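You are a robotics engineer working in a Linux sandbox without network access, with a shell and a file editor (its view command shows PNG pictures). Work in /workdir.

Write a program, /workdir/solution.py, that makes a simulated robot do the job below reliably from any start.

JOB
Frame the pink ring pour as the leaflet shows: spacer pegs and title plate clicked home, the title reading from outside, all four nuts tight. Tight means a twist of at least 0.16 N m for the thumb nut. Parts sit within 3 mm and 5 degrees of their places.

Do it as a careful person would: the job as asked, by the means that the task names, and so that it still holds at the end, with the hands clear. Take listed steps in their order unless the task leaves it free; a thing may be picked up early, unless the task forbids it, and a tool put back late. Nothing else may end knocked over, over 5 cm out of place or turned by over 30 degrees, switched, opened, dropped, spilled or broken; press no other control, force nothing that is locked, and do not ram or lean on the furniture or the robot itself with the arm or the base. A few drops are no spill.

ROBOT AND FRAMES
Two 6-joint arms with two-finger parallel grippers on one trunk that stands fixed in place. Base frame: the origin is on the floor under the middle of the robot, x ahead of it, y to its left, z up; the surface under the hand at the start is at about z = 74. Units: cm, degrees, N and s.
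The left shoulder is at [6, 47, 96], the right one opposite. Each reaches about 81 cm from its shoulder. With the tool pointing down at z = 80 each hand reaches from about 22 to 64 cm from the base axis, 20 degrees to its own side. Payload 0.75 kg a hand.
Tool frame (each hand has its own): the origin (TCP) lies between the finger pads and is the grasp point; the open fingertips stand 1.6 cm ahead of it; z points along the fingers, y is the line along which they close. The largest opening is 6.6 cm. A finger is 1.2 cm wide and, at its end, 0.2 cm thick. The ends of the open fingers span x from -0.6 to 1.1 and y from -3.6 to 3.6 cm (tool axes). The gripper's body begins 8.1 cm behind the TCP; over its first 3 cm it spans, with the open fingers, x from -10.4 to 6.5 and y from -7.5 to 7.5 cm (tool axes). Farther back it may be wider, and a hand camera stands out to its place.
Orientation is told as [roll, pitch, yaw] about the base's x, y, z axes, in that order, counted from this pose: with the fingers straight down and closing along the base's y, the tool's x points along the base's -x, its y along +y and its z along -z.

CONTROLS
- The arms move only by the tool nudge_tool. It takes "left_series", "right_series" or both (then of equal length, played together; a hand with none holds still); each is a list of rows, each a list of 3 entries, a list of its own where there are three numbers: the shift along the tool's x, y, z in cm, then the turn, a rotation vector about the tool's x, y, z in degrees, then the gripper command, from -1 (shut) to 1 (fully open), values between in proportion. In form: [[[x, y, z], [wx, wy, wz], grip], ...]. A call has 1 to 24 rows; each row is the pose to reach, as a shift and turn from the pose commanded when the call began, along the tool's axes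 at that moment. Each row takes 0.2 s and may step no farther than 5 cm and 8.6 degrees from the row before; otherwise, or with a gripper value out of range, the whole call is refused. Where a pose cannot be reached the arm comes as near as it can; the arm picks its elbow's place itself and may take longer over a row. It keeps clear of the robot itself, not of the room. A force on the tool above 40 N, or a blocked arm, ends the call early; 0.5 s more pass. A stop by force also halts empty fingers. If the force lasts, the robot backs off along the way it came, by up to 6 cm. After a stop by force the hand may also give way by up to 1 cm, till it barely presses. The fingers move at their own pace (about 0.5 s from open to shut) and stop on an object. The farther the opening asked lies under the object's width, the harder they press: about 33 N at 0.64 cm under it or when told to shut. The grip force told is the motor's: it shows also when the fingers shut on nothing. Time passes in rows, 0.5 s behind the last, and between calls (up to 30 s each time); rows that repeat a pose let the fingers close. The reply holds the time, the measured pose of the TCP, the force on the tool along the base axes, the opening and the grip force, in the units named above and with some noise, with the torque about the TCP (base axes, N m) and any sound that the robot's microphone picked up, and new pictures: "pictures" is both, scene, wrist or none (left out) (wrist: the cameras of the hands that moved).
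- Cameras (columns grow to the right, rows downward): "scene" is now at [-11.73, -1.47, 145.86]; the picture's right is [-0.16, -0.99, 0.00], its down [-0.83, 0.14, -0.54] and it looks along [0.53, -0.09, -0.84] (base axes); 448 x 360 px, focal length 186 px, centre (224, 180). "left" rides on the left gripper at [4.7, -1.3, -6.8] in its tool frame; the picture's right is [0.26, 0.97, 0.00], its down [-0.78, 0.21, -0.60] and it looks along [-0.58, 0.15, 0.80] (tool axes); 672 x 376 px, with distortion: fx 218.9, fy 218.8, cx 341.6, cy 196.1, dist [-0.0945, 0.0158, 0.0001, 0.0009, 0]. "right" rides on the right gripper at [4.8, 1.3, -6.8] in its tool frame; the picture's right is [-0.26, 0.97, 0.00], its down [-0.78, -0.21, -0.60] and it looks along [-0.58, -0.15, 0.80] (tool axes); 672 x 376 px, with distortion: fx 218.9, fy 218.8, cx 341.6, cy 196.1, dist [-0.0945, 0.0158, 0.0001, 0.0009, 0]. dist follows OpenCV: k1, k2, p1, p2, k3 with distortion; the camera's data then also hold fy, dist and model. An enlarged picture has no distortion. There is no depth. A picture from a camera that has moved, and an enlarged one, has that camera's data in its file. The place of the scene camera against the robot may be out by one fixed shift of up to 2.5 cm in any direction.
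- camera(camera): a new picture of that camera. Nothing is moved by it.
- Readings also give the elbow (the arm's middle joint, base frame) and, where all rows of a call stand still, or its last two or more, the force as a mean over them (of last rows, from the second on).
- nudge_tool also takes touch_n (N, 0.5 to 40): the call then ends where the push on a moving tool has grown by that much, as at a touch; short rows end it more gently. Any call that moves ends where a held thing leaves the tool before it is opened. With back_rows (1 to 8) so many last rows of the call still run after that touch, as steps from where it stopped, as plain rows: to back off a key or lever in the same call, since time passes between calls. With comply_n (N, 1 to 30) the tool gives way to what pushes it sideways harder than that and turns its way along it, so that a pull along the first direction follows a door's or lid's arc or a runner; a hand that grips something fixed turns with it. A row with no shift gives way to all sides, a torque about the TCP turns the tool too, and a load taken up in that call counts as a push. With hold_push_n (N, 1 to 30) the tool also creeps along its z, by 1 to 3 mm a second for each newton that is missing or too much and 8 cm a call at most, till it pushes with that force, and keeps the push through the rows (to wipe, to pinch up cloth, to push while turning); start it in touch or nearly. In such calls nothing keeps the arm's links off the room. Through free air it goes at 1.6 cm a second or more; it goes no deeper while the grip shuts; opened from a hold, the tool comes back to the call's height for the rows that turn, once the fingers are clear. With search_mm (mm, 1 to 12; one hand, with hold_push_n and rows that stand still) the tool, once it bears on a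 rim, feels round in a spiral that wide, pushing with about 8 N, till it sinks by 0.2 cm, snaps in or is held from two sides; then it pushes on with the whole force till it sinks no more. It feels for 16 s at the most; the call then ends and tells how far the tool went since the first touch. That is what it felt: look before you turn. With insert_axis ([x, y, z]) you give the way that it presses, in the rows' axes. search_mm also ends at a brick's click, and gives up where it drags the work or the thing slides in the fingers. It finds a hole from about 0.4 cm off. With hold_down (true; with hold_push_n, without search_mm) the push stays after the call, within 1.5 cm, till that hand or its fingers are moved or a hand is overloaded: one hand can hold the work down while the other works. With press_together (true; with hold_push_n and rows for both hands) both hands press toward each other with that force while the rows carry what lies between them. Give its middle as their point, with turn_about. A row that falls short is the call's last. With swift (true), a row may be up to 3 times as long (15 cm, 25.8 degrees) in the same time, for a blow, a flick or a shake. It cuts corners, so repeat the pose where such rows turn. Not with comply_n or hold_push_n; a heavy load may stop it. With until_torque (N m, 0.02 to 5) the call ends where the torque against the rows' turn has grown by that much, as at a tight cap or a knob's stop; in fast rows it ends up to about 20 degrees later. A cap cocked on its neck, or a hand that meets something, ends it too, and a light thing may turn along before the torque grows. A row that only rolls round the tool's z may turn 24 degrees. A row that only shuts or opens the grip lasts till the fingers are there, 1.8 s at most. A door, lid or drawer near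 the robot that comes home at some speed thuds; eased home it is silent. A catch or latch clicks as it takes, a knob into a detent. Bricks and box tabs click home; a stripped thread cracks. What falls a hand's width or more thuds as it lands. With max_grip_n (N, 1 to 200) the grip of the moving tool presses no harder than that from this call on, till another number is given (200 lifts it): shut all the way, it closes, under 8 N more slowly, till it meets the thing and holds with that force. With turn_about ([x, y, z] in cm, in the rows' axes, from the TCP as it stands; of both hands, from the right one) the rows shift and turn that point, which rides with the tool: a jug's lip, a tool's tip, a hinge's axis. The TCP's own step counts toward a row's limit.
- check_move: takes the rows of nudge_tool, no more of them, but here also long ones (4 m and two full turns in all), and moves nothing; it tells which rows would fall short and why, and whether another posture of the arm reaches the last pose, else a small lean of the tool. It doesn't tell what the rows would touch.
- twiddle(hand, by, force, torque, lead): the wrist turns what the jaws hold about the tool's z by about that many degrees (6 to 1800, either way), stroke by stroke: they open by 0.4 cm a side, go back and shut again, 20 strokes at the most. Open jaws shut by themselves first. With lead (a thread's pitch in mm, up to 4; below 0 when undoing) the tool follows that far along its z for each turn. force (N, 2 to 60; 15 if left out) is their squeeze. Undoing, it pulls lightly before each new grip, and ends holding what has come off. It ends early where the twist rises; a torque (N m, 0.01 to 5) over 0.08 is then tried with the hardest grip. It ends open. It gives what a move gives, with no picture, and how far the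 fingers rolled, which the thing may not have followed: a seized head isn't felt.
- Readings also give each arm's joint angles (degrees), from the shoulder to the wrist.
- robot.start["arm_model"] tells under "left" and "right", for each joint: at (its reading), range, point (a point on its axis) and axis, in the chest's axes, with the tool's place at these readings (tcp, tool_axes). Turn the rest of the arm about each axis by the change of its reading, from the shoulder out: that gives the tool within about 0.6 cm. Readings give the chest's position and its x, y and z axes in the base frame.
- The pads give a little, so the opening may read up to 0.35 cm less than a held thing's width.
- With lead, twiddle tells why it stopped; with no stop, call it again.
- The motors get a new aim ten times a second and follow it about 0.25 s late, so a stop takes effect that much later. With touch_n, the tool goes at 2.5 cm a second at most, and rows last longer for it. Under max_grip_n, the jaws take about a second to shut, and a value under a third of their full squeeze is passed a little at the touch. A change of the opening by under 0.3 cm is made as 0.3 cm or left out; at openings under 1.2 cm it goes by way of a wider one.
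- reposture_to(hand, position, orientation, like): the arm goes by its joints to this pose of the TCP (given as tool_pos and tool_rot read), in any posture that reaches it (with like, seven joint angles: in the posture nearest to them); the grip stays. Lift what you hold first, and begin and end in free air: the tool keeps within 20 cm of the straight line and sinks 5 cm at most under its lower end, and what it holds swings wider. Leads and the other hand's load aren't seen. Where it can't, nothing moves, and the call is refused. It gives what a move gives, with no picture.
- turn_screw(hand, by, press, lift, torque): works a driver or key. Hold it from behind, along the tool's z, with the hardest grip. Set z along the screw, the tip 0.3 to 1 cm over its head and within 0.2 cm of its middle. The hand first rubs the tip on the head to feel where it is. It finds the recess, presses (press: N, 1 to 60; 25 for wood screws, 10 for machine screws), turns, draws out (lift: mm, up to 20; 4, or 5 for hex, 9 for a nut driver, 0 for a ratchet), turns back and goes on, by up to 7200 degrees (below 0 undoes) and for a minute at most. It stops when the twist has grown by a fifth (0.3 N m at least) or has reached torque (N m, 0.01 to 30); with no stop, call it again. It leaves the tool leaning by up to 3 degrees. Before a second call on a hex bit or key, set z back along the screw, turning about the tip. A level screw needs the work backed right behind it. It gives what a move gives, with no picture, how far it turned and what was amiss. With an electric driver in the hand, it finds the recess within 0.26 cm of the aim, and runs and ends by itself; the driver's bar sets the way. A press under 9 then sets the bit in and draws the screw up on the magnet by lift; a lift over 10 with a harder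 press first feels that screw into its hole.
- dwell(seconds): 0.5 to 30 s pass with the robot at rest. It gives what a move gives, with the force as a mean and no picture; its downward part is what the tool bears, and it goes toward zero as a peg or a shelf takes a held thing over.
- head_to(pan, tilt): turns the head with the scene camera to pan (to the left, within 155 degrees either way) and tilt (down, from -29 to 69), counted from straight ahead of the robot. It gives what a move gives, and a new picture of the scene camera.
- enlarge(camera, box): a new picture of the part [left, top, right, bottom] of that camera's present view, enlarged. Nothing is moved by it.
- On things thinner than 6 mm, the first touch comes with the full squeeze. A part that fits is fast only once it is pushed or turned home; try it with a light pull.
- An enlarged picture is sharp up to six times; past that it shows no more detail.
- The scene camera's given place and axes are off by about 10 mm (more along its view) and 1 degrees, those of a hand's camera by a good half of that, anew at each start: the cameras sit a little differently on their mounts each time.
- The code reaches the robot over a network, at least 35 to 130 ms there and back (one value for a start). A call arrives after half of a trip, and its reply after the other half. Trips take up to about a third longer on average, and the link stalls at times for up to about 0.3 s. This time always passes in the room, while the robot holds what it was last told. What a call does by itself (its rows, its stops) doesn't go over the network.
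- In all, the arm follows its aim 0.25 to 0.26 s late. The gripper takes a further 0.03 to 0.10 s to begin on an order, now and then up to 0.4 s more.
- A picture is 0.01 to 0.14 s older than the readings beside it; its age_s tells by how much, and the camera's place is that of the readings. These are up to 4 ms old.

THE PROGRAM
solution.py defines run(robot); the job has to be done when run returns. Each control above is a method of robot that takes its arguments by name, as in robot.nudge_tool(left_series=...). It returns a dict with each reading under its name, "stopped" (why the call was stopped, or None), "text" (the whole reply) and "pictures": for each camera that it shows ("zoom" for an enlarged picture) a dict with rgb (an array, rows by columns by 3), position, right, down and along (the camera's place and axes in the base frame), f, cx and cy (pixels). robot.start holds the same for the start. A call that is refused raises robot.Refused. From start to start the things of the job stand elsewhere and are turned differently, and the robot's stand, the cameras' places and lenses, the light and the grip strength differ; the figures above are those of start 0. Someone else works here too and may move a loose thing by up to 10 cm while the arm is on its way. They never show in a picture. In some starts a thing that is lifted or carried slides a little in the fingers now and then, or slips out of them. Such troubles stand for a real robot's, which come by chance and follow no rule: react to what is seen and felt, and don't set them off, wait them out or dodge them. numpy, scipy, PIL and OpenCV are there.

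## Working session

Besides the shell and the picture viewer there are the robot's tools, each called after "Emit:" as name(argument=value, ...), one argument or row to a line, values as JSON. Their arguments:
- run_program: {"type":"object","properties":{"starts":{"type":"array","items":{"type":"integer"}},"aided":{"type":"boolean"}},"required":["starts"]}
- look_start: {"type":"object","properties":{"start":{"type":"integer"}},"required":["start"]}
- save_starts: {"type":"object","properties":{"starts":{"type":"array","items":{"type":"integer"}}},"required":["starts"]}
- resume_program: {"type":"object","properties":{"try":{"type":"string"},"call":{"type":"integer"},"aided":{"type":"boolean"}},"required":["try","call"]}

Start 0 reads:
time_s: 0.0
left_tool_pos: [35.08, 3.9, 99.63]
left_tool_rot: [1.1, 0.7, -0.3]
left_contact_force: [0.4, 0.1, -0.2]
left_torque: [0.02, 0.01, 0.01]
left_width: 6.6
left_gripper_force: 0.0
left_joint angles: [56.0, 36.4, 0.0, 47.8, 0.0, 97.0, 55.6]
left_elbow: [18.61, 28.28, 116.6]
right_tool_pos: [40.69, -29.95, 100.98]
right_tool_rot: [-0.5, 1.1, 0.2]
right_contact_force: [0.6, -0.1, -0.4]
right_torque: [-0.01, 0.02, 0.02]
right_width: 6.6
right_gripper_force: 0.2
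right_joint angles: [26.2, 6.6, 0.0, 91.4, 0.1, 83.3, 25.9]
right_elbow: [14.42, -42.9, 125.09]
chest position: [0.02, 0.01, 96.02]
chest axes: [[1.0, 0.0, 0.0], [0.0, 1.0, 0.0], [0.0, 0.0, 1.0]]
head pan, tilt: [-9.3, 57.5]
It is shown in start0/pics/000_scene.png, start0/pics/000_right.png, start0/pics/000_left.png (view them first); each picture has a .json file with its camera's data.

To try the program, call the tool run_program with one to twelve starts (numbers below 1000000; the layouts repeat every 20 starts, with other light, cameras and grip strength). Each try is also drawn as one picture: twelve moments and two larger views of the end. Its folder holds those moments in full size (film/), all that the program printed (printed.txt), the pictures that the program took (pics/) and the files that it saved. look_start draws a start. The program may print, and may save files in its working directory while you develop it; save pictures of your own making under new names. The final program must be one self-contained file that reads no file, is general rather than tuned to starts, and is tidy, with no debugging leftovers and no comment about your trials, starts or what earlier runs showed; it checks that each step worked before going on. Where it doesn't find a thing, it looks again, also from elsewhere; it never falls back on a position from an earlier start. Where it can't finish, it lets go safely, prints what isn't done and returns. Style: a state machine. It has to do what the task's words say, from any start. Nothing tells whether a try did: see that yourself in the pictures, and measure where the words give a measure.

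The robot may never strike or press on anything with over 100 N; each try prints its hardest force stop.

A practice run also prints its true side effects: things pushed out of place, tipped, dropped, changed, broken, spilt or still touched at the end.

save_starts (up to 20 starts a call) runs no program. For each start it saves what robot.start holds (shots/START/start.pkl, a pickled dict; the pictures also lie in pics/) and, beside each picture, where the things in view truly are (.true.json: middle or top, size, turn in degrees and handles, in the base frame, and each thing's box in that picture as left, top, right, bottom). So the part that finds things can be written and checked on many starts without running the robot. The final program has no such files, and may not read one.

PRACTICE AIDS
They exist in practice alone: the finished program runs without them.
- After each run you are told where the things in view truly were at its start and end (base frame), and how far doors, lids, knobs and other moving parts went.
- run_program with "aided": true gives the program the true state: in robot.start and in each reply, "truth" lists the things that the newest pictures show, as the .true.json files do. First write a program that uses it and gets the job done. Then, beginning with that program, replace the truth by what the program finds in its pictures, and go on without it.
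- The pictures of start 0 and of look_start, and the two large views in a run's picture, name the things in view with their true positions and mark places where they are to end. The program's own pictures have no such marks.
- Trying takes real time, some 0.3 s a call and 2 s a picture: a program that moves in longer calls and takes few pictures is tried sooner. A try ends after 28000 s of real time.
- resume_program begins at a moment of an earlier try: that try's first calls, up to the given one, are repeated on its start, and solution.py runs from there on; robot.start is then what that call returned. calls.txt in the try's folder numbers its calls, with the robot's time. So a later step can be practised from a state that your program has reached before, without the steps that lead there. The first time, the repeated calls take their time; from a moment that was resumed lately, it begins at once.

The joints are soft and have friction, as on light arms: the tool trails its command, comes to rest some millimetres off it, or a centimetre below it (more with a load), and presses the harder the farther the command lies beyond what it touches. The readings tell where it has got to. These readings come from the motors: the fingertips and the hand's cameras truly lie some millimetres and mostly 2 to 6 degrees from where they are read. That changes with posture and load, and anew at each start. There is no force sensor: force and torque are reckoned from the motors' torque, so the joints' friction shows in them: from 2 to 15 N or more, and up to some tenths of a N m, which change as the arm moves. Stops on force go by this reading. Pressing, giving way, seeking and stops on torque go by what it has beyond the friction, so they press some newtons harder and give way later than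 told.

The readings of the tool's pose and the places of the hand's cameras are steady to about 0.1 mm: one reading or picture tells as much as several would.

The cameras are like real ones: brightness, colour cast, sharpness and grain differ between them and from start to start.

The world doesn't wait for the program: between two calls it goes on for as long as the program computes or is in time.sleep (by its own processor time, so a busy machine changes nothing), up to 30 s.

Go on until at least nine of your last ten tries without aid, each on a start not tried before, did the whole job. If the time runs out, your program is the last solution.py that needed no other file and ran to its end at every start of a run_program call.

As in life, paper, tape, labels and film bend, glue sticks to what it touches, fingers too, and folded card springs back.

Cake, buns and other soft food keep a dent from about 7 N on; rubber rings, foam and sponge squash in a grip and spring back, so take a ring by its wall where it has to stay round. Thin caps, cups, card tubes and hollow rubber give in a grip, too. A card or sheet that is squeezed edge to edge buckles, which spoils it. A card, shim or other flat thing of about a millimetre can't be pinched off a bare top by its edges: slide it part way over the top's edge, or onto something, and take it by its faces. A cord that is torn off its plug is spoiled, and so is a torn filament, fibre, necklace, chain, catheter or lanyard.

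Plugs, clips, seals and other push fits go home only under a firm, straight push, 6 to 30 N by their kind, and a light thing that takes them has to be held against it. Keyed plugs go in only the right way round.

```bash
cd /workdir; ls -laR . | head -50; cat start0/pics/*.json; nproc; free -g; python3 -V
```

```text
.:
total 16
drwxr-xr-x  4 agent agent 4096 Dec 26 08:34 .
drwxr-xr-x 22 root  root  4096 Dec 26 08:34 ..
drwxr-xr-x  2 agent agent 4096 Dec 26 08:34 pics
drwxr-xr-x  3 agent agent 4096 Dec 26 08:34 start0

./pics:
total 8
drwxr-xr-x 2 agent agent 4096 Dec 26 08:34 .
drwxr-xr-x 4 agent agent 4096 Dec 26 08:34 ..

./start0:
total 12
drwxr-xr-x 3 agent agent 4096 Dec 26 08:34 .
drwxr-xr-x 4 agent agent 4096 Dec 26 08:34 ..
drwxr-xr-x 2 agent agent 4096 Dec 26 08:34 pics

./start0/pics:
total 912
drwxr-xr-x 2 agent agent   4096 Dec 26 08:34 .
drwxr-xr-x 3 agent agent   4096 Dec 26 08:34 ..
-rw-r--r-- 1 agent agent    273 Jan  1  1970 000_left.json
-rw-r--r-- 1 agent agent 375095 Jan  1  1970 000_left.png
-rw-r--r-- 1 agent agent    276 Jan  1  1970 000_right.json
-rw-r--r-- 1 agent agent 329728 Jan  1  1970 000_right.png
-rw-r--r-- 1 agent agent    197 Jan  1  1970 000_scene.json
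-rw-r--r-- 1 agent agent 204066 Jan  1  1970 000_scene.png
{"position": [30.41, 2.54, 106.42], "right": [-0.2512, 0.9677, 0.0206], "down": [0.7836, 0.1909, 0.5912], "along": [0.5681, 0.1647, -0.8063], "f": 218.9, "cx": 341.6, "cy": 196.1, "fy": 218.8, "dist": [-0.0945, 0.0158, 0.0001, 0.0009, 0], "model": "radial", "age_s": 0.052}{"position": [36.04, -28.63, 107.82], "right": [0.2515, 0.9678, -0.013], "down": [0.7875, -0.1967, 0.5842], "along": [0.5627, -0.1572, -0.8115], "f": 218.9, "cx": 341.6, "cy": 196.1, "fy": 218.8, "dist": [-0.0945, 0.0158, 0.0001, 0.0009, 0], "model": "radial", "age_s": 0.031}{"position": [-11.73, -1.47, 145.86], "right": [-0.1612, -0.9869, 0.0], "down": [-0.8327, 0.136, -0.5368], "along": [0.5298, -0.0866, -0.8437], "f": 185.7, "cx": 224.0, "cy": 180.0, "age_s": 0.031}2
               total        used        free      shared  buff/cache   available
Mem:               3           0           3           0           0           3
Swap:              0           0           0
Python 3.13.15
```

View /workdir/start0/pics/000_scene.png

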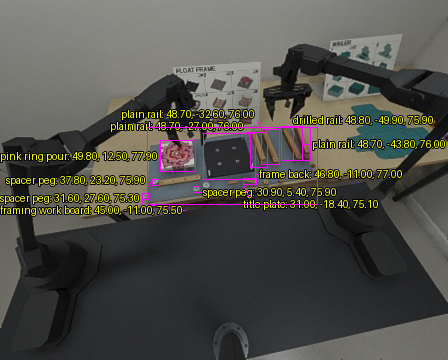

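View /workdir/start0/pics/000_right.png

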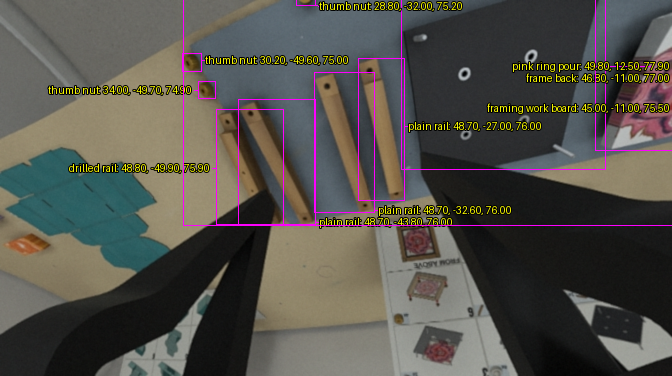

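View /workdir/start0/pics/000_left.png

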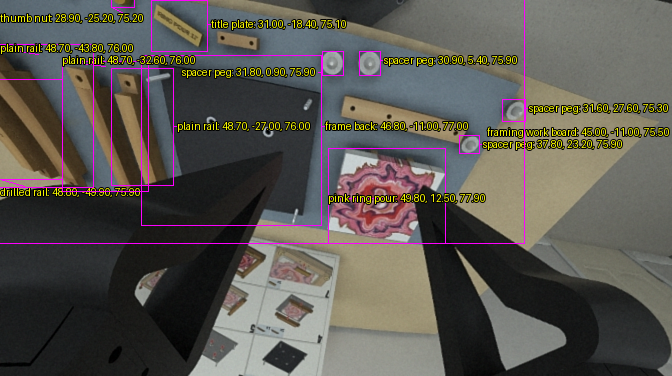

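Emit:
save_starts(
  starts=[0,1,2,3,4,5,6,7,8,9,10,11,12,13,14,15,16,17,18,19],
)

```text
shots/0: start.pkl, pics/000_scene.true.json, pics/000_right.true.json, pics/000_left.true.json
shots/1: start.pkl, pics/000_scene.true.json, pics/000_right.true.json, pics/000_left.true.json
shots/2: start.pkl, pics/000_scene.true.json, pics/000_right.true.json, pics/000_left.true.json
shots/3: start.pkl, pics/000_scene.true.json, pics/000_right.true.json, pics/000_left.true.json
shots/4: start.pkl, pics/000_scene.true.json, pics/000_right.true.json, pics/000_left.true.json
shots/5: start.pkl, pics/000_scene.true.json, pics/000_right.true.json, pics/000_left.true.json
shots/6: start.pkl, pics/000_scene.true.json, pics/000_right.true.json, pics/000_left.true.json
shots/7: start.pkl, pics/000_scene.true.json, pics/000_right.true.json, pics/000_left.true.json
shots/8: start.pkl, pics/000_scene.true.json, pics/000_right.true.json, pics/000_left.true.json
shots/9: start.pkl, pics/000_scene.true.json, pics/000_right.true.json, pics/000_left.true.json
shots/10: start.pkl, pics/000_scene.true.json, pics/000_right.true.json, pics/000_left.true.json
shots/11: start.pkl, pics/000_scene.true.json, pics/000_right.true.json, pics/000_left.true.json
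shots/12: start.pkl, pics/000_scene.true.json, pics/000_right.true.json, pics/000_left.true.json
shots/13: start.pkl, pics/000_scene.true.json, pics/000_right.true.json, pics/000_left.true.json
shots/14: start.pkl, pics/000_scene.true.json, pics/000_right.true.json, pics/000_left.true.json
shots/15: start.pkl, pics/000_scene.true.json, pics/000_right.true.json, pics/000_left.true.json
shots/16: start.pkl, pics/000_scene.true.json, pics/000_right.true.json, pics/000_left.true.json
shots/17: start.pkl, pics/000_scene.true.json, pics/000_right.true.json, pics/000_left.true.json
shots/18: start.pkl, pics/000_scene.true.json, pics/000_right.true.json, pics/000_left.true.json
shots/19: start.pkl, pics/000_scene.true.json, pics/000_right.true.json, pics/000_left.true.json
```

Emit:
look_start(
  start=1,
)

```text
time_s: 0.0
left_tool_pos: [32.35, 26.58, 105.96]
left_tool_rot: [0.7, 0.9, -0.1]
left_contact_force: [0.4, 0.6, -0.7]
left_torque: [-0.02, -0.02, 0.01]
left_width: 6.61
left_gripper_force: 0.0
left_joint angles: [37.8, -4.1, 0.0, 94.9, 0.0, 90.4, 37.7]
left_elbow: [8.99, 44.71, 126.41]
right_tool_pos: [33.81, -9.98, 101.51]
right_tool_rot: [-1.0, 0.7, 0.4]
right_contact_force: [0.1, -0.6, -0.1]
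right_torque: [0.01, 0.01, -0.01]
right_width: 6.61
right_gripper_force: 0.0
right_joint angles: [53.1, 22.0, 0.0, 68.2, 0.0, 91.1, 52.7]
right_elbow: [16.12, -33.6, 121.62]
chest position: [-0.0, 0.0, 96.01]
chest axes: [[1.0, 0.0, 0.0], [0.0, 1.0, 0.0], [0.0, 0.0, 1.0]]
head pan, tilt: [8.1, 44.6]
pictures: runs/002_start1/pics/000_scene.png, runs/002_start1/pics/000_right.png, runs/002_start1/pics/000_left.png
```

```bash
cd /workdir; ls -R shots/0 runs; for f in shots/0/pics/*.true.json; do echo $f; cat $f; echo; done; python3 -c "
import pickle
d=pickle.load(open('shots/0/start.pkl','rb'))
for k,v in d.items():
    if k!='pictures': print(k,':',v)
print({k:list(v.keys()) for k,v in d['pictures'].items()})
"; pip list 2>/dev/null
```

```text
runs:
002_start1

runs/002_start1:
pics

runs/002_start1/pics:
000_left.json
000_left.png
000_right.json
000_right.png
000_scene.json
000_scene.png

shots/0:
pics
start.pkl

shots/0/pics:
000_left.json
000_left.png
000_left.true.json
000_right.json
000_right.png
000_right.true.json
000_scene.json
000_scene.png
000_scene.true.json
shots/0/pics/000_left.true.json
{"time_s": 0.0, "things": [{"name": "frame back", "centre": [46.8, -11.0, 77.0], "size": [22.0, 22.0, 4.9], "yaw": -90.0, "tilt": 0, "foot_top_z": [74.6, 79.5], "box": [141, 55, 321, 225]}, {"name": "pink ring pour", "centre": [49.8, 12.5, 77.9], "size": [15.2, 15.2, 1.8], "yaw": -90.0, "tilt": 0, "foot_top_z": [77.0, 78.8], "box": [328, 148, 445, 243]}, {"name": "drilled rail", "centre": [48.8, -49.9, 75.9], "size": [22.0, 2.4, 2.8], "yaw": 172.0, "tilt": 10, "foot_top_z": [74.0, 77.7], "box": [-14, 79, 62, 179]}, {"name": "plain rail", "centre": [48.7, -27.0, 76.0], "size": [22.0, 2.4, 2.8], "yaw": 180.0, "tilt": 0, "foot_top_z": [74.6, 77.4], "box": [111, 68, 173, 185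]}, {"name": "plain rail", "centre": [48.7, -32.6, 76.0], "size": [22.0, 2.4, 2.8], "yaw": 180.0, "tilt": 180, "foot_top_z": [74.6, 77.4], "box": [62, 61, 148, 191]}, {"name": "plain rail", "centre": [48.7, -43.8, 76.0], "size": [22.0, 2.4, 2.8], "yaw": 180.0, "tilt": 180, "foot_top_z": [74.6, 77.4], "box": [-17, 44, 93, 187]}, {"name": "spacer peg", "centre": [37.8, 23.2, 75.9], "size": [2.6, 2.6, 2.6], "yaw": 96.0, "tilt": 0, "foot_top_z": [74.6, 77.2], "box": [459, 135, 479, 153]}, {"name": "spacer peg", "centre": [31.6, 27.6, 75.3], "size": [2.6, 2.6, 2.6], "yaw": -103.0, "tilt": 0, "foot_top_z": [74.0, 76.6], "box": [502, 99, 525, 121]}, {"name": "spacer peg", "centre": [30.9, 5.4, 75.9], "size": [2.6, 2.6, 2.6], "yaw": -122.0, "tilt": 0, "foot_top_z": [74.6, 77.2], "box": [359, 51, 380, 75]}, {"name": "spacer peg", "centre": [31.8, 0.9, 75.9], "size": [2.6, 2.6, 2.6], "yaw": -92.0, "tilt": 0, "foot_top_z": [74.6, 77.2], "box": [322, 51, 343, 75]}, {"name": "thumb nut", "centre": [28.8, -32.0, 75.2], "size": [2.0, 2.0, 1.2], "yaw": 134.0, "tilt": 0, "foot_top_z": [74.6, 75.8]}, {"name": "thumb nut", "centre": [28.9, -25.2, 75.2], "size": [2.0, 2.0, 1.2], "yaw": 63.0, "tilt": 0, "foot_top_z": [74.6, 75.8], "box": [111, -3, 134, 7]}, {"name": "thumb nut", "centre": [34.0, -49.7, 74.9], "size": [2.0, 2.0, 1.2], "yaw": -66.0, "tilt": 25, "foot_top_z": [73.8, 76.0]}, {"name": "thumb nut", "centre": [30.2, -49.6, 75.0], "size": [2.0, 2.0, 1.2], "yaw": -162.0, "tilt": 27, "foot_top_z": [73.8, 76.1]}, {"name": "title plate", "centre": [31.0, -18.4, 75.1], "size": [5.8, 1.6, 1.1], "yaw": 66.0, "tilt": 0, "foot_top_z": [74.6, 75.7], "box": [151, 0, 207, 51]}, {"name": "framing work board", "centre": [45.0, -11.0, 75.5], "size": [76.0, 33.5, 3.0], "yaw": -90.0, "tilt": 0, "foot_top_z":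 [74.0, 77.0], "box": [-26, -11, 524, 243]}]}
shots/0/pics/000_right.true.json
{"time_s": 0.0, "things": [{"name": "frame back", "centre": [46.8, -11.0, 77.0], "size": [22.0, 22.0, 4.9], "yaw": -90.0, "tilt": 0, "foot_top_z": [74.6, 79.5], "box": [401, -14, 605, 169]}, {"name": "pink ring pour", "centre": [49.8, 12.5, 77.9], "size": [15.2, 15.2, 1.8], "yaw": -90.0, "tilt": 0, "foot_top_z": [77.0, 78.8], "box": [595, -2, 712, 150]}, {"name": "drilled rail", "centre": [48.8, -49.9, 75.9], "size": [22.0, 2.4, 2.8], "yaw": 172.0, "tilt": 10, "foot_top_z": [74.0, 77.7], "box": [216, 109, 283, 224]}, {"name": "plain rail", "centre": [48.7, -27.0, 76.0], "size": [22.0, 2.4, 2.8], "yaw": 180.0, "tilt": 0, "foot_top_z": [74.6, 77.4], "box": [358, 58, 404, 200]}, {"name": "plain rail", "centre": [48.7, -32.6, 76.0], "size": [22.0, 2.4, 2.8], "yaw": 180.0, "tilt": 180, "foot_top_z": [74.6, 77.4], "box": [314, 72, 374, 212]}, {"name": "plain rail", "centre": [48.7, -43.8, 76.0], "size": [22.0, 2.4, 2.8], "yaw": 180.0, "tilt": 180, "foot_top_z": [74.6, 77.4], "box": [238, 99, 315, 224]}, {"name": "spacer peg", "centre": [37.8, 23.2, 75.9], "size": [2.6, 2.6, 2.6], "yaw": 96.0, "tilt": 0, "foot_top_z": [74.6, 77.2]}, {"name": "spacer peg", "centre": [31.6, 27.6, 75.3], "size": [2.6, 2.6, 2.6], "yaw": -103.0, "tilt": 0, "foot_top_z": [74.0, 76.6]}, {"name": "spacer peg", "centre": [30.9, 5.4, 75.9], "size": [2.6, 2.6, 2.6], "yaw": -122.0, "tilt": 0, "foot_top_z": [74.6, 77.2]}, {"name": "spacer peg", "centre": [31.8, 0.9, 75.9], "size": [2.6, 2.6, 2.6], "yaw": -92.0, "tilt": 0, "foot_top_z": [74.6, 77.2]}, {"name": "thumb nut", "centre": [28.8, -32.0, 75.2], "size": [2.0, 2.0, 1.2], "yaw": 134.0, "tilt": 0, "foot_top_z": [74.6, 75.8], "box": [296, -14, 315, 5]}, {"name": "thumb nut", "centre":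 [28.9, -25.2, 75.2], "size": [2.0, 2.0, 1.2], "yaw": 63.0, "tilt": 0, "foot_top_z": [74.6, 75.8]}, {"name": "thumb nut", "centre": [34.0, -49.7, 74.9], "size": [2.0, 2.0, 1.2], "yaw": -66.0, "tilt": 25, "foot_top_z": [73.8, 76.0], "box": [198, 81, 215, 98]}, {"name": "thumb nut", "centre": [30.2, -49.6, 75.0], "size": [2.0, 2.0, 1.2], "yaw": -162.0, "tilt": 27, "foot_top_z": [73.8, 76.1], "box": [182, 53, 201, 71]}, {"name": "title plate", "centre": [31.0, -18.4, 75.1], "size": [5.8, 1.6, 1.1], "yaw": 66.0, "tilt": 0, "foot_top_z": [74.6, 75.7]}, {"name": "framing work board", "centre": [45.0, -11.0, 75.5], "size": [76.0, 33.5, 3.0], "yaw": -90.0, "tilt": 0, "foot_top_z": [74.0, 77.0], "box": [183, -12, 714, 225]}]}
shots/0/pics/000_scene.true.json
{"time_s": 0.0, "things": [{"name": "frame back", "centre": [46.8, -11.0, 77.0], "size": [22.0, 22.0, 4.9], "yaw": -90.0, "tilt": 0, "foot_top_z": [74.6, 79.5], "box": [203, 133, 255, 179]}, {"name": "pink ring pour", "centre": [49.8, 12.5, 77.9], "size": [15.2, 15.2, 1.8], "yaw": -90.0, "tilt": 0, "foot_top_z": [77.0, 78.8], "box": [160, 140, 195, 171]}, {"name": "drilled rail", "centre": [48.8, -49.9, 75.9], "size": [22.0, 2.4, 2.8], "yaw": 172.0, "tilt": 10, "foot_top_z": [74.0, 77.7], "box": [293, 127, 310, 160]}, {"name": "plain rail", "centre": [48.7, -27.0, 76.0], "size": [22.0, 2.4, 2.8], "yaw": 180.0, "tilt": 0, "foot_top_z": [74.6, 77.4], "box": [250, 132, 267, 167]}, {"name": "plain rail", "centre": [48.7, -32.6, 76.0], "size": [22.0, 2.4, 2.8], "yaw": 180.0, "tilt": 180, "foot_top_z": [74.6, 77.4], "box": [261, 129, 279, 164]}, {"name": "plain rail", "centre": [48.7, -43.8, 76.0], "size": [22.0, 2.4, 2.8], "yaw": 180.0, "tilt": 180, "foot_top_z": [74.6, 77.4], "box": [281, 126, 302, 160]}, {"name": "spacer peg", "centre":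 [37.8, 23.2, 75.9], "size": [2.6, 2.6, 2.6], "yaw": 96.0, "tilt": 0, "foot_top_z": [74.6, 77.2], "box": [152, 179, 159, 185]}, {"name": "spacer peg", "centre": [31.6, 27.6, 75.3], "size": [2.6, 2.6, 2.6], "yaw": -103.0, "tilt": 0, "foot_top_z": [74.0, 76.6], "box": [142, 193, 148, 199]}, {"name": "spacer peg", "centre": [30.9, 5.4, 75.9], "size": [2.6, 2.6, 2.6], "yaw": -122.0, "tilt": 0, "foot_top_z": [74.6, 77.2], "box": [193, 186, 199, 192]}, {"name": "spacer peg", "centre": [31.8, 0.9, 75.9], "size": [2.6, 2.6, 2.6], "yaw": -92.0, "tilt": 0, "foot_top_z": [74.6, 77.2]}, {"name": "thumb nut", "centre": [28.8, -32.0, 75.2], "size": [2.0, 2.0, 1.2], "yaw": 134.0, "tilt": 0, "foot_top_z": [74.6, 75.8]}, {"name": "thumb nut", "centre": [28.9, -25.2, 75.2], "size": [2.0, 2.0, 1.2], "yaw": 63.0, "tilt": 0, "foot_top_z": [74.6, 75.8]}, {"name": "thumb nut", "centre": [34.0, -49.7, 74.9], "size": [2.0, 2.0, 1.2], "yaw": -66.0, "tilt": 25, "foot_top_z": [73.8, 76.0]}, {"name": "thumb nut", "centre": [30.2, -49.6, 75.0], "size": [2.0, 2.0, 1.2], "yaw": -162.0, "tilt": 27, "foot_top_z": [73.8, 76.1]}, {"name": "title plate", "centre": [31.0, -18.4, 75.1], "size": [5.8, 1.6, 1.1], "yaw": 66.0, "tilt": 0, "foot_top_z": [74.6, 75.7], "box": [243, 178, 256, 184]}, {"name": "framing work board", "centre": [45.0, -11.0, 75.5], "size": [76.0, 33.5, 3.0], "yaw": -90.0, "tilt": 0, "foot_top_z": [74.0, 77.0], "box": [147, 127, 317, 204]}]}
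stopped : None
text : time_s: 0.0
left_tool_pos: [35.08, 3.9, 99.63]
left_tool_rot: [1.1, 0.7, -0.3]
left_contact_force: [0.4, 0.1, -0.2]
left_torque: [0.02, 0.01, 0.01]
left_width: 6.6
left_gripper_force: 0.0
left_joint angles: [56.0, 36.4, 0.0, 47.8, 0.0, 97.0, 55.6]
left_elbow: [18.61, 28.28, 116.6]
right_tool_pos: [40.69, -29.95, 100.98]
right_tool_rot: [-0.5, 1.1, 0.2]
right_contact_force: [0.6, -0.1, -0.4]
right_torque: [-0.01, 0.02, 0.02]
right_width: 6.6
right_gripper_force: 0.2
right_joint angles: [26.2, 6.6, 0.0, 91.4, 0.1, 83.3, 25.9]
right_elbow: [14.42, -42.9, 125.09]
chest position: [0.02, 0.01, 96.02]
chest axes: [[1.0, 0.0, 0.0], [0.0, 1.0, 0.0], [0.0, 0.0, 1.0]]
head pan, tilt: [-9.3, 57.5]
time_s : 0.0
left_tool_pos : [35.08, 3.9, 99.63]
left_tool_rot : [1.1, 0.7, -0.3]
left_contact_force : [0.4, 0.1, -0.2]
left_torque : [0.02, 0.01, 0.01]
left_width : 6.6
left_gripper_force : 0.0
left_joint angles : [56.0, 36.4, 0.0, 47.8, 0.0, 97.0, 55.6]
left_elbow : [18.61, 28.28, 116.6]
right_tool_pos : [40.69, -29.95, 100.98]
right_tool_rot : [-0.5, 1.1, 0.2]
right_contact_force : [0.6, -0.1, -0.4]
right_torque : [-0.01, 0.02, 0.02]
right_width : 6.6
right_gripper_force : 0.2
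right_joint angles : [26.2, 6.6, 0.0, 91.4, 0.1, 83.3, 25.9]
right_elbow : [14.42, -42.9, 125.09]
chest position : [0.02, 0.01, 96.02]
chest axes : [[1.0, 0.0, 0.0], [0.0, 1.0, 0.0], [0.0, 0.0, 1.0]]
head pan, tilt : [-9.3, 57.5]
arm_model : {'left': {'at': [55.99, 36.44, 0.0, 47.85, 0.03, 97.03, 55.63], 'range': [[-175.0, 175.0], [-104.0, 70.0], [0.0, 0.0], [2.0, 178.0], [-175.0, 175.0], [-105.0, 126.0], [-175.0, 175.0]], 'point': [[6.0, 47.0, -4.81], [6.0, 47.0, 0.0], [6.0, 47.0, 0.0], [18.65, 28.26, 20.6], [29.78, 11.76, 22.59], [35.34, 3.51, 23.59], [35.2, 3.71, 13.12]], 'axis': [[0.0, 0.0, -1.0], [0.829, 0.5593, 0.0], [0.0, 0.0, 0.0], [0.829, 0.5593, 0.0], [-0.5565, 0.8248, -0.0996], [0.829, 0.5593, -0.0005], [0.0132, -0.0187, 0.9997]], 'slides': [False, False, False, False, False, False, False], 'tcp': [35.08, 3.89, 3.62], 'tool_axes': [[-0.9999, 0.0054, 0.0126], [0.0056, 0.9998, 0.0187], [-0.0124, 0.0187, -0.9997]]}, 'right': {'at': [26.16, 6.62, 0.0, 91.36, 0.08, 83.27, 25.9], 'range': [[-175.0, 175.0], [-104.0, 70.0], [0.0, 0.0], [2.0, 178.0], [-175.0, 175.0], [-105.0, 126.0], [-175.0, 175.0]], 'point': [[6.0, -47.0, -4.8], [6.0, -47.0, 0.0], [6.0, -47.0, 0.0], [14.42, -42.87, 29.11], [32.19, -34.14, 26.34], [41.08, -29.77, 24.95], [40.87, -29.86, 14.48]], 'axis': [[0.0, 0.0, 1.0], [-0.4408, 0.8976, 0.0], [0.0, 0.0, 0.0], [-0.4408, 0.8976, 0.0], [0.8889, 0.4366, -0.1388], [-0.4407, 0.8977, 0.0013], [-0.0201, -0.0084, -0.9998]], 'slides': [False, False, False, False, False, False, False], 'tcp': [40.69, -29.94, 4.98], 'tool_axes': [[-0.9998, -0.0034, 0.0194], [-0.0036, 1.0, -0.0084], [-0.0193, -0.0084, -0.9998]]}}
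{'scene': ['position', 'right', 'down', 'along', 'f', 'cx', 'cy', 'age_s', 'rgb'], 'right': ['position', 'right', 'down', 'along', 'f', 'cx', 'cy', 'fy', 'dist', 'model', 'age_s', 'rgb'], 'left': ['position', 'right', 'down', 'along', 'f', 'cx', 'cy', 'fy', 'dist', 'model', 'age_s', 'rgb']}
```

View /workdir/runs/002_start1/pics/000_scene.png

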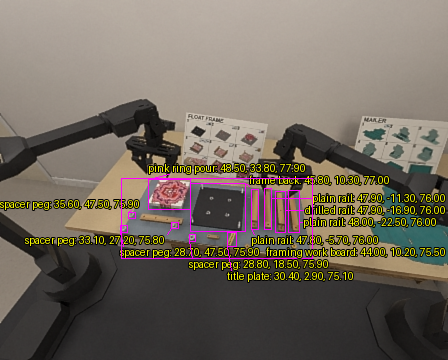

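```bash
cd /workdir; cat > tab.py <<'E'
import json,glob,pickle
for s in range(20):
    T={}
    for c in ['scene','left','right']:
        for t in json.load(open(f'shots/{s}/pics/000_{c}.true.json'))['things']:
            T[(t['name'],tuple(t['centre']))]=t
    d=pickle.load(open(f'shots/{s}/start.pkl','rb'))
    print('---',s,d['left_tool_pos'],d['right_tool_pos'],d['head pan, tilt'],d['pictures']['scene']['position'],d['pictures']['scene']['f'],d['pictures']['left']['f'],d['arm_model']['left']['point'][1],d['chest position'])
    for k,t in T.items(): print('  ',t['name'],t['centre'],t['yaw'],t['tilt'],t['size'] if t['name'] in('frame back','pink ring pour','framing work board','drilled rail') else '')
E
python3 tab.py | head -120
```

```text
--- 0 [35.08, 3.9, 99.63] [40.69, -29.95, 100.98] [-9.3, 57.5] [-11.73  -1.47 145.86] 185.7 218.9 [6.0, 47.0, 0.0] [0.02, 0.01, 96.02]
   frame back [46.8, -11.0, 77.0] -90.0 0 [22.0, 22.0, 4.9]
   pink ring pour [49.8, 12.5, 77.9] -90.0 0 [15.2, 15.2, 1.8]
   drilled rail [48.8, -49.9, 75.9] 172.0 10 [22.0, 2.4, 2.8]
   plain rail [48.7, -27.0, 76.0] 180.0 0 
   plain rail [48.7, -32.6, 76.0] 180.0 180 
   plain rail [48.7, -43.8, 76.0] 180.0 180 
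   spacer peg [37.8, 23.2, 75.9] 96.0 0 
   spacer peg [31.6, 27.6, 75.3] -103.0 0 
   spacer peg [30.9, 5.4, 75.9] -122.0 0 
   spacer peg [31.8, 0.9, 75.9] -92.0 0 
   thumb nut [28.8, -32.0, 75.2] 134.0 0 
   thumb nut [28.9, -25.2, 75.2] 63.0 0 
   thumb nut [34.0, -49.7, 74.9] -66.0 25 
   thumb nut [30.2, -49.6, 75.0] -162.0 27 
   title plate [31.0, -18.4, 75.1] 66.0 0 
   framing work board [45.0, -11.0, 75.5] -90.0 0 [76.0, 33.5, 3.0]
--- 1 [32.35, 26.58, 105.96] [33.81, -9.98, 101.51] [8.1, 44.6] [ -9.79   1.56 148.15] 200.5 218.9 [6.0, 47.0, 0.0] [-0.0, 0.0, 96.01]
   frame back [45.8, 10.3, 77.0] -90.0 0 [22.0, 22.0, 4.9]
   pink ring pour [48.5, 33.8, 77.9] -90.0 0 [15.2, 15.2, 1.8]
   drilled rail [47.9, -16.9, 76.0] -180.0 0 [22.0, 2.4, 2.8]
   plain rail [47.8, -5.7, 76.0] -180.0 0 
   plain rail [47.9, -11.3, 76.0] -180.0 180 
   plain rail [48.0, -22.5, 76.0] -180.0 180 
   spacer peg [33.1, 27.2, 75.8] 41.0 34 
   spacer peg [35.6, 47.5, 75.9] -104.0 0 
   spacer peg [28.7, 47.5, 75.9] -8.0 0 
   spacer peg [28.8, 18.5, 75.9] 110.0 0 
   thumb nut [28.0, -3.6, 75.2] -128.0 0 
   thumb nut [36.1, -30.2, 74.6] 81.0 0 
   thumb nut [32.2, -13.7, 75.2] -67.0 0 
   thumb nut [30.8, -21.5, 75.2] -91.0 0 
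   title plate [30.4, 2.9, 75.1] -15.0 0 
   framing work board [44.0, 10.2, 75.5] -90.0 0 [76.0, 33.5, 3.0]
--- 2 [28.06, 7.28, 107.08] [35.21, -22.44, 101.47] [-1.1, 60.8] [-12.17  -0.17 145.37] 189.3 218.9 [6.0, 47.0, 0.0] [-0.0, -0.02, 96.01]
   frame back [46.8, -6.0, 77.0] -90.0 0 [22.0, 22.0, 4.9]
   pink ring pour [49.7, 17.5, 77.9] -90.0 0 [15.2, 15.2, 1.8]
   drilled rail [48.8, -33.2, 76.0] -180.0 0 [22.0, 2.4, 2.8]
   plain rail [48.8, -22.0, 76.0] -180.0 0 
   plain rail [48.8, -27.6, 76.0] -180.0 180 
   plain rail [48.8, -38.8, 76.0] -180.0 180 
   spacer peg [30.8, 6.7, 75.9] -129.0 0 
   spacer peg [42.0, 32.3, 75.3] 30.0 0 
   spacer peg [30.8, 16.7, 75.9] 145.0 0 
   spacer peg [34.4, 21.7, 75.8] -53.0 36 
   thumb nut [30.0, -20.0, 75.2] 71.0 0 
   thumb nut [46.1, -45.3, 74.6] -128.0 0 
   thumb nut [31.7, -13.2, 75.2] -54.0 0 
   thumb nut [31.0, -45.3, 74.6] 6.0 0 
   title plate [30.6, -1.7, 75.1] -98.0 46 
   framing work board [45.0, -6.0, 75.5] -90.0 0 [76.0, 33.5, 3.0]
--- 3 [37.33, 18.62, 100.71] [37.52, -18.24, 98.12] [-3.5, 56.2] [-11.4   -0.58 146.08] 195.1 218.9 [6.0, 47.0, 0.0] [0.03, 0.02, 96.0]
   frame back [46.8, -6.0, 77.0] -90.0 0 [22.0, 22.0, 4.9]
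   pink ring pour [49.7, 17.5, 77.9] -90.0 0 [15.2, 15.2, 1.8]
   drilled rail [48.8, -33.2, 76.0] -180.0 0 [22.0, 2.4, 2.8]
   plain rail [48.8, -22.0, 76.0] -180.0 0 
   plain rail [48.8, -27.6, 76.0] -180.0 180 
   plain rail [48.8, -38.8, 76.0] -180.0 180 
   spacer peg [39.3, 18.7, 75.8] -108.0 33 
   spacer peg [30.3, 13.8, 75.9] -114.0 0 
   spacer peg [32.6, 7.8, 75.9] -77.0 0 
   spacer peg [50.2, 29.1, 75.9] 11.0 0 
   thumb nut [29.0, -34.2, 75.2] -9.0 0 
   thumb nut [33.4, -32.2, 75.2] 48.0 0 
   thumb nut [31.6, -14.8, 75.2] -71.0 0 
   thumb nut [41.6, -45.2, 74.6] 6.0 0 
   title plate [30.5, -9.3, 75.2] 102.0 47 
   framing work board [45.0, -6.0, 75.5] -90.0 0 [76.0, 33.5, 3.0]
--- 4 [28.38, 5.55, 107.52] [34.57, -23.52, 105.48] [-13.4, 58.3] [-11.97  -2.08 145.75] 219.0 218.9 [6.0, 47.0, 0.0] [0.0, 0.01, 95.99]
   frame back [51.1, -10.6, 77.0] -90.0 0 [22.0, 22.0, 4.9]
   pink ring pour [53.9, 12.9, 77.9] -90.0 0 [15.2, 15.2, 1.8]
   drilled rail [53.3, -37.8, 76.0] -180.0 0 [22.0, 2.4, 2.8]
   plain rail [53.2, -26.6, 76.0] -180.0 0 
   plain rail [53.2, -32.2, 76.0] -180.0 180 
   plain rail [53.3, -43.4, 76.0] -180.0 180 
   spacer peg [50.6, 25.4, 75.9] -123.0 0 
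   spacer peg [42.0, 24.7, 75.9] -61.0 0 
   spacer peg [36.5, 9.0, 75.9] -152.0 0 
   spacer peg [35.5, 3.9, 75.9] 158.0 0 
   thumb nut [34.0, -42.5, 75.2] 43.0 0 
   thumb nut [35.7, -22.5, 75.2] -53.0 0 
   thumb nut [51.3, -47.8, 75.2] 89.0 0 
   thumb nut [46.0, -50.3, 74.6] 79.0 0 
   title plate [35.1, -8.4, 75.7] -31.0 0 
   framing work board [49.3, -10.6, 75.5] -90.0 0 [76.0, 33.5, 3.0]
--- 5 [32.46, 14.08, 104.69] [32.75, -13.26, 103.11] [-1.9, 49.0] [-10.28  -0.34 147.33] 208.7 218.9 [6.0, 47.0, 0.0] [-0.01, -0.01, 95.99]
   frame back [51.8, 4.0, 77.0] -90.0 0 [22.0, 22.0, 4.9]
   pink ring pour [54.8, 27.5, 77.9] -90.0 0 [15.2, 15.2, 1.8]
   drilled rail [53.7, -23.2, 76.0] 180.0 0 [22.0, 2.4, 2.8]
   plain rail [53.8, -12.0, 76.0] 180.0 0 
   plain rail [53.8, -17.6, 76.0] 180.0 180 
   plain rail [53.7, -28.8, 76.0] 180.0 180 
   spacer peg [42.1, 17.2, 75.8] -171.0 33 
   spacer peg [41.8, 42.8, 75.3] 107.0 0 
   spacer peg [35.6, 24.7, 75.9] 68.0 0 
   spacer peg [35.9, 11.1, 75.9] 2.0 0 
   thumb nut [35.6, 17.9, 75.2] -115.0 0 
   thumb nut [34.8, -11.2, 75.2] 118.0 0 
   thumb nut [61.6, -32.5, 75.2] -85.0 0 
   thumb nut [35.9, -4.7, 75.2] -34.0 0 
   title plate [41.9, 24.7, 75.7] -5.0 0 
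   framing work board [50.0, 4.0, 75.5] -90.0 0 [76.0, 33.5, 3.0]
--- 6 [27.76, 8.24, 107.39] [36.43, -20.43, 104.29] [-12.7, 52.8] [-11.09  -2.17 146.65] 228.0 218.9 [6.0, 47.0, 0.0] [-0.03, -0.0, 95.99]
   frame back [51.3, -8.1, 77.0] -90.0 0 [22.0, 22.0, 4.9]
   pink ring pour [54.2, 15.4, 77.9] -90.0 0 [15.2, 15.2, 1.8]
   drilled rail [46.1, -35.4, 76.0] -179.0 0 [22.0, 2.4, 2.8]
   plain rail [48.3, -24.1, 76.0] 176.0 0 
   plain rail [53.2, -29.7, 76.0] 180.0 180 
   plain rail [53.2, -40.9, 76.0] 180.0 180 
   spacer peg [38.6, 20.1, 75.8] 8.0 33 
   spacer peg [34.3, 15.7, 75.9] -158.0 0 
   spacer peg [46.4, 27.7, 75.9] -68.0 0 
   spacer peg [41.2, 7.6, 76.4] 90.0 0 
   thumb nut [37.7, -13.8, 75.2] -165.0 0 
   thumb nut [50.3, -49.6, 74.6] -160.0 0 
   thumb nut [35.3, -19.0, 75.2] -155.0 0 
   thumb nut [45.6, -49.6, 74.6] -136.0 0 
   title plate [33.8, 0.0, 75.1] 97.0 0 
   framing work board [49.5, -8.1, 75.5] -90.0 0 [76.0, 33.5, 3.0]
--- 7 [33.34, 11.61, 101.11] [42.39, -27.42, 97.8] [-9.2, 52.9] [-10.99  -1.58 146.63] 218.6 218.9 [6.0, 47.0, 0.0] [-0.01, -0.0, 96.0]Traceback (most recent call last):
  File "/workdir/tab.py", line 9, in <module>
    for k,t in T.items(): print('  ',t['name'],t['centre'],t['yaw'],t['tilt'],t['size'] if t['name'] in('frame back','pink ring pour','framing work board','drilled rail') else '')
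                          ~~~~~^^^^^^^^^^^^^^^^^^^^^^^^^^^^^^^^^^^^^^^^^^^^^^^^^^^^^^^^^^^^^^^^^^^^^^^^^^^^^^^^^^^^^^^^^^^^^^^^^^^^^^^^^^^^^^^^^^^^^^^^^^^^^^^^^^^^^^^^^^^^^^^^^^^^
BrokenPipeError: [Errno 32] Broken pipe
```

```bash
cd /workdir; cat > solution.py <<'E'
import numpy as np, cv2
def run(robot):
    r=robot.enlarge(camera='scene',box=[180,105,290,190])
    r=robot.enlarge(camera='scene',box=[180,105,240,150])
    r=robot.enlarge(camera='scene',box=[225,105,290,155])
    r=robot.enlarge(camera='scene',box=[115,170,220,260])
    r=robot.enlarge(camera='scene',box=[180,170,320,260])
    print(r['text'])
    print({k:(v if k!='rgb' else v.shape) for k,v in r['pictures']['zoom'].items()})
    print(r.keys())
    print([a for a in dir(robot) if not a.startswith('__')])
E
```

```text
(no output)
```

Emit:
run_program(
  starts=[1],
  aided=true,
)

```text
start 1: the program ran to its end; ended at 1 s after 5 calls; force stops 0; side effects: none; picture: runs/003_start1/film.png
truly, at the start (base frame, cm): frame back middle [45.8, 10.3, 77.0], turned -90.0 degrees; pink ring pour middle [48.5, 33.8, 77.9], turned -90.0 degrees; drilled rail middle [47.9, -16.9, 76.0], turned -180.0 degrees; plain rail middle [47.8, -5.7, 76.0], turned -180.0 degrees; plain rail middle [47.9, -11.3, 76.0], turned -180.0 degrees; plain rail middle [48.0, -22.5, 76.0], turned -180.0 degrees; spacer peg middle [33.1, 27.2, 75.8], turned 41.0 degrees; spacer peg middle [35.6, 47.5, 75.9], turned -104.0 degrees; spacer peg middle [28.7, 47.5, 75.9], turned -8.0 degrees; spacer peg middle [28.8, 18.5, 75.9], turned 110.0 degrees; thumb nut middle [28.0, -3.6, 75.2], turned -128.0 degrees; thumb nut middle [36.1, -30.2, 74.6], turned 81.0 degrees; thumb nut middle [32.2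, -13.7, 75.2], turned -67.0 degrees; thumb nut middle [30.8, -21.5, 75.2], turned -91.0 degrees; title plate middle [30.4, 2.9, 75.1], turned -15.0 degrees; framing work board middle [44.0, 10.2, 75.5], turned -90.0 degrees
truly, at the end (base frame, cm): frame back middle [45.8, 10.3, 77.0], turned -90.0 degrees; pink ring pour middle [48.5, 33.8, 77.9], turned -90.0 degrees; drilled rail middle [47.9, -16.9, 76.0], turned -180.0 degrees; plain rail middle [47.8, -5.7, 76.0], turned -180.0 degrees; plain rail middle [47.9, -11.3, 76.0], turned -180.0 degrees; plain rail middle [48.0, -22.5, 76.0], turned -180.0 degrees; spacer peg middle [33.1, 27.2, 75.8], turned 41.0 degrees; spacer peg middle [35.6, 47.5, 75.9], turned -104.0 degrees; spacer peg middle [28.7, 47.5, 75.9], turned -8.0 degrees; spacer peg middle [28.8, 18.5, 75.9], turned 110.0 degrees; thumb nut middle [28.0, -3.6, 75.2], turned -128.0 degrees; thumb nut middle [36.1, -30.2, 74.6], turned 81.0 degrees; thumb nut middle [32.2, -13.7, 75.2], turned -67.0 degrees; thumb nut middle [30.8, -21.5, 75.2], turned -91.0 degrees; title plate middle [30.4, 2.9, 75.1], turned -15.0 degrees; framing work board middle [44.0, 10.2, 75.5], turned -90.0 degrees
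3.20 times; it has an f, cx and cy of its own
{'position': array([ -9.79,   1.56, 148.15]), 'right': array([ 0.1411, -0.99  ,  0.    ]), 'down': array([-0.6947, -0.099 , -0.7124]), 'along': array([ 0.7053,  0.1005, -0.7017]), 'f': 641.6, 'cx': 140.8, 'cy': 68.0, 'age_s': 0.037, 'rgb': (360, 448, 3)}
dict_keys(['stopped', 'text', '3.20 times; it has an f, cx and cy of its own', 'truth', 'pictures'])
['Refused', '_answer', '_n', 'start']
```

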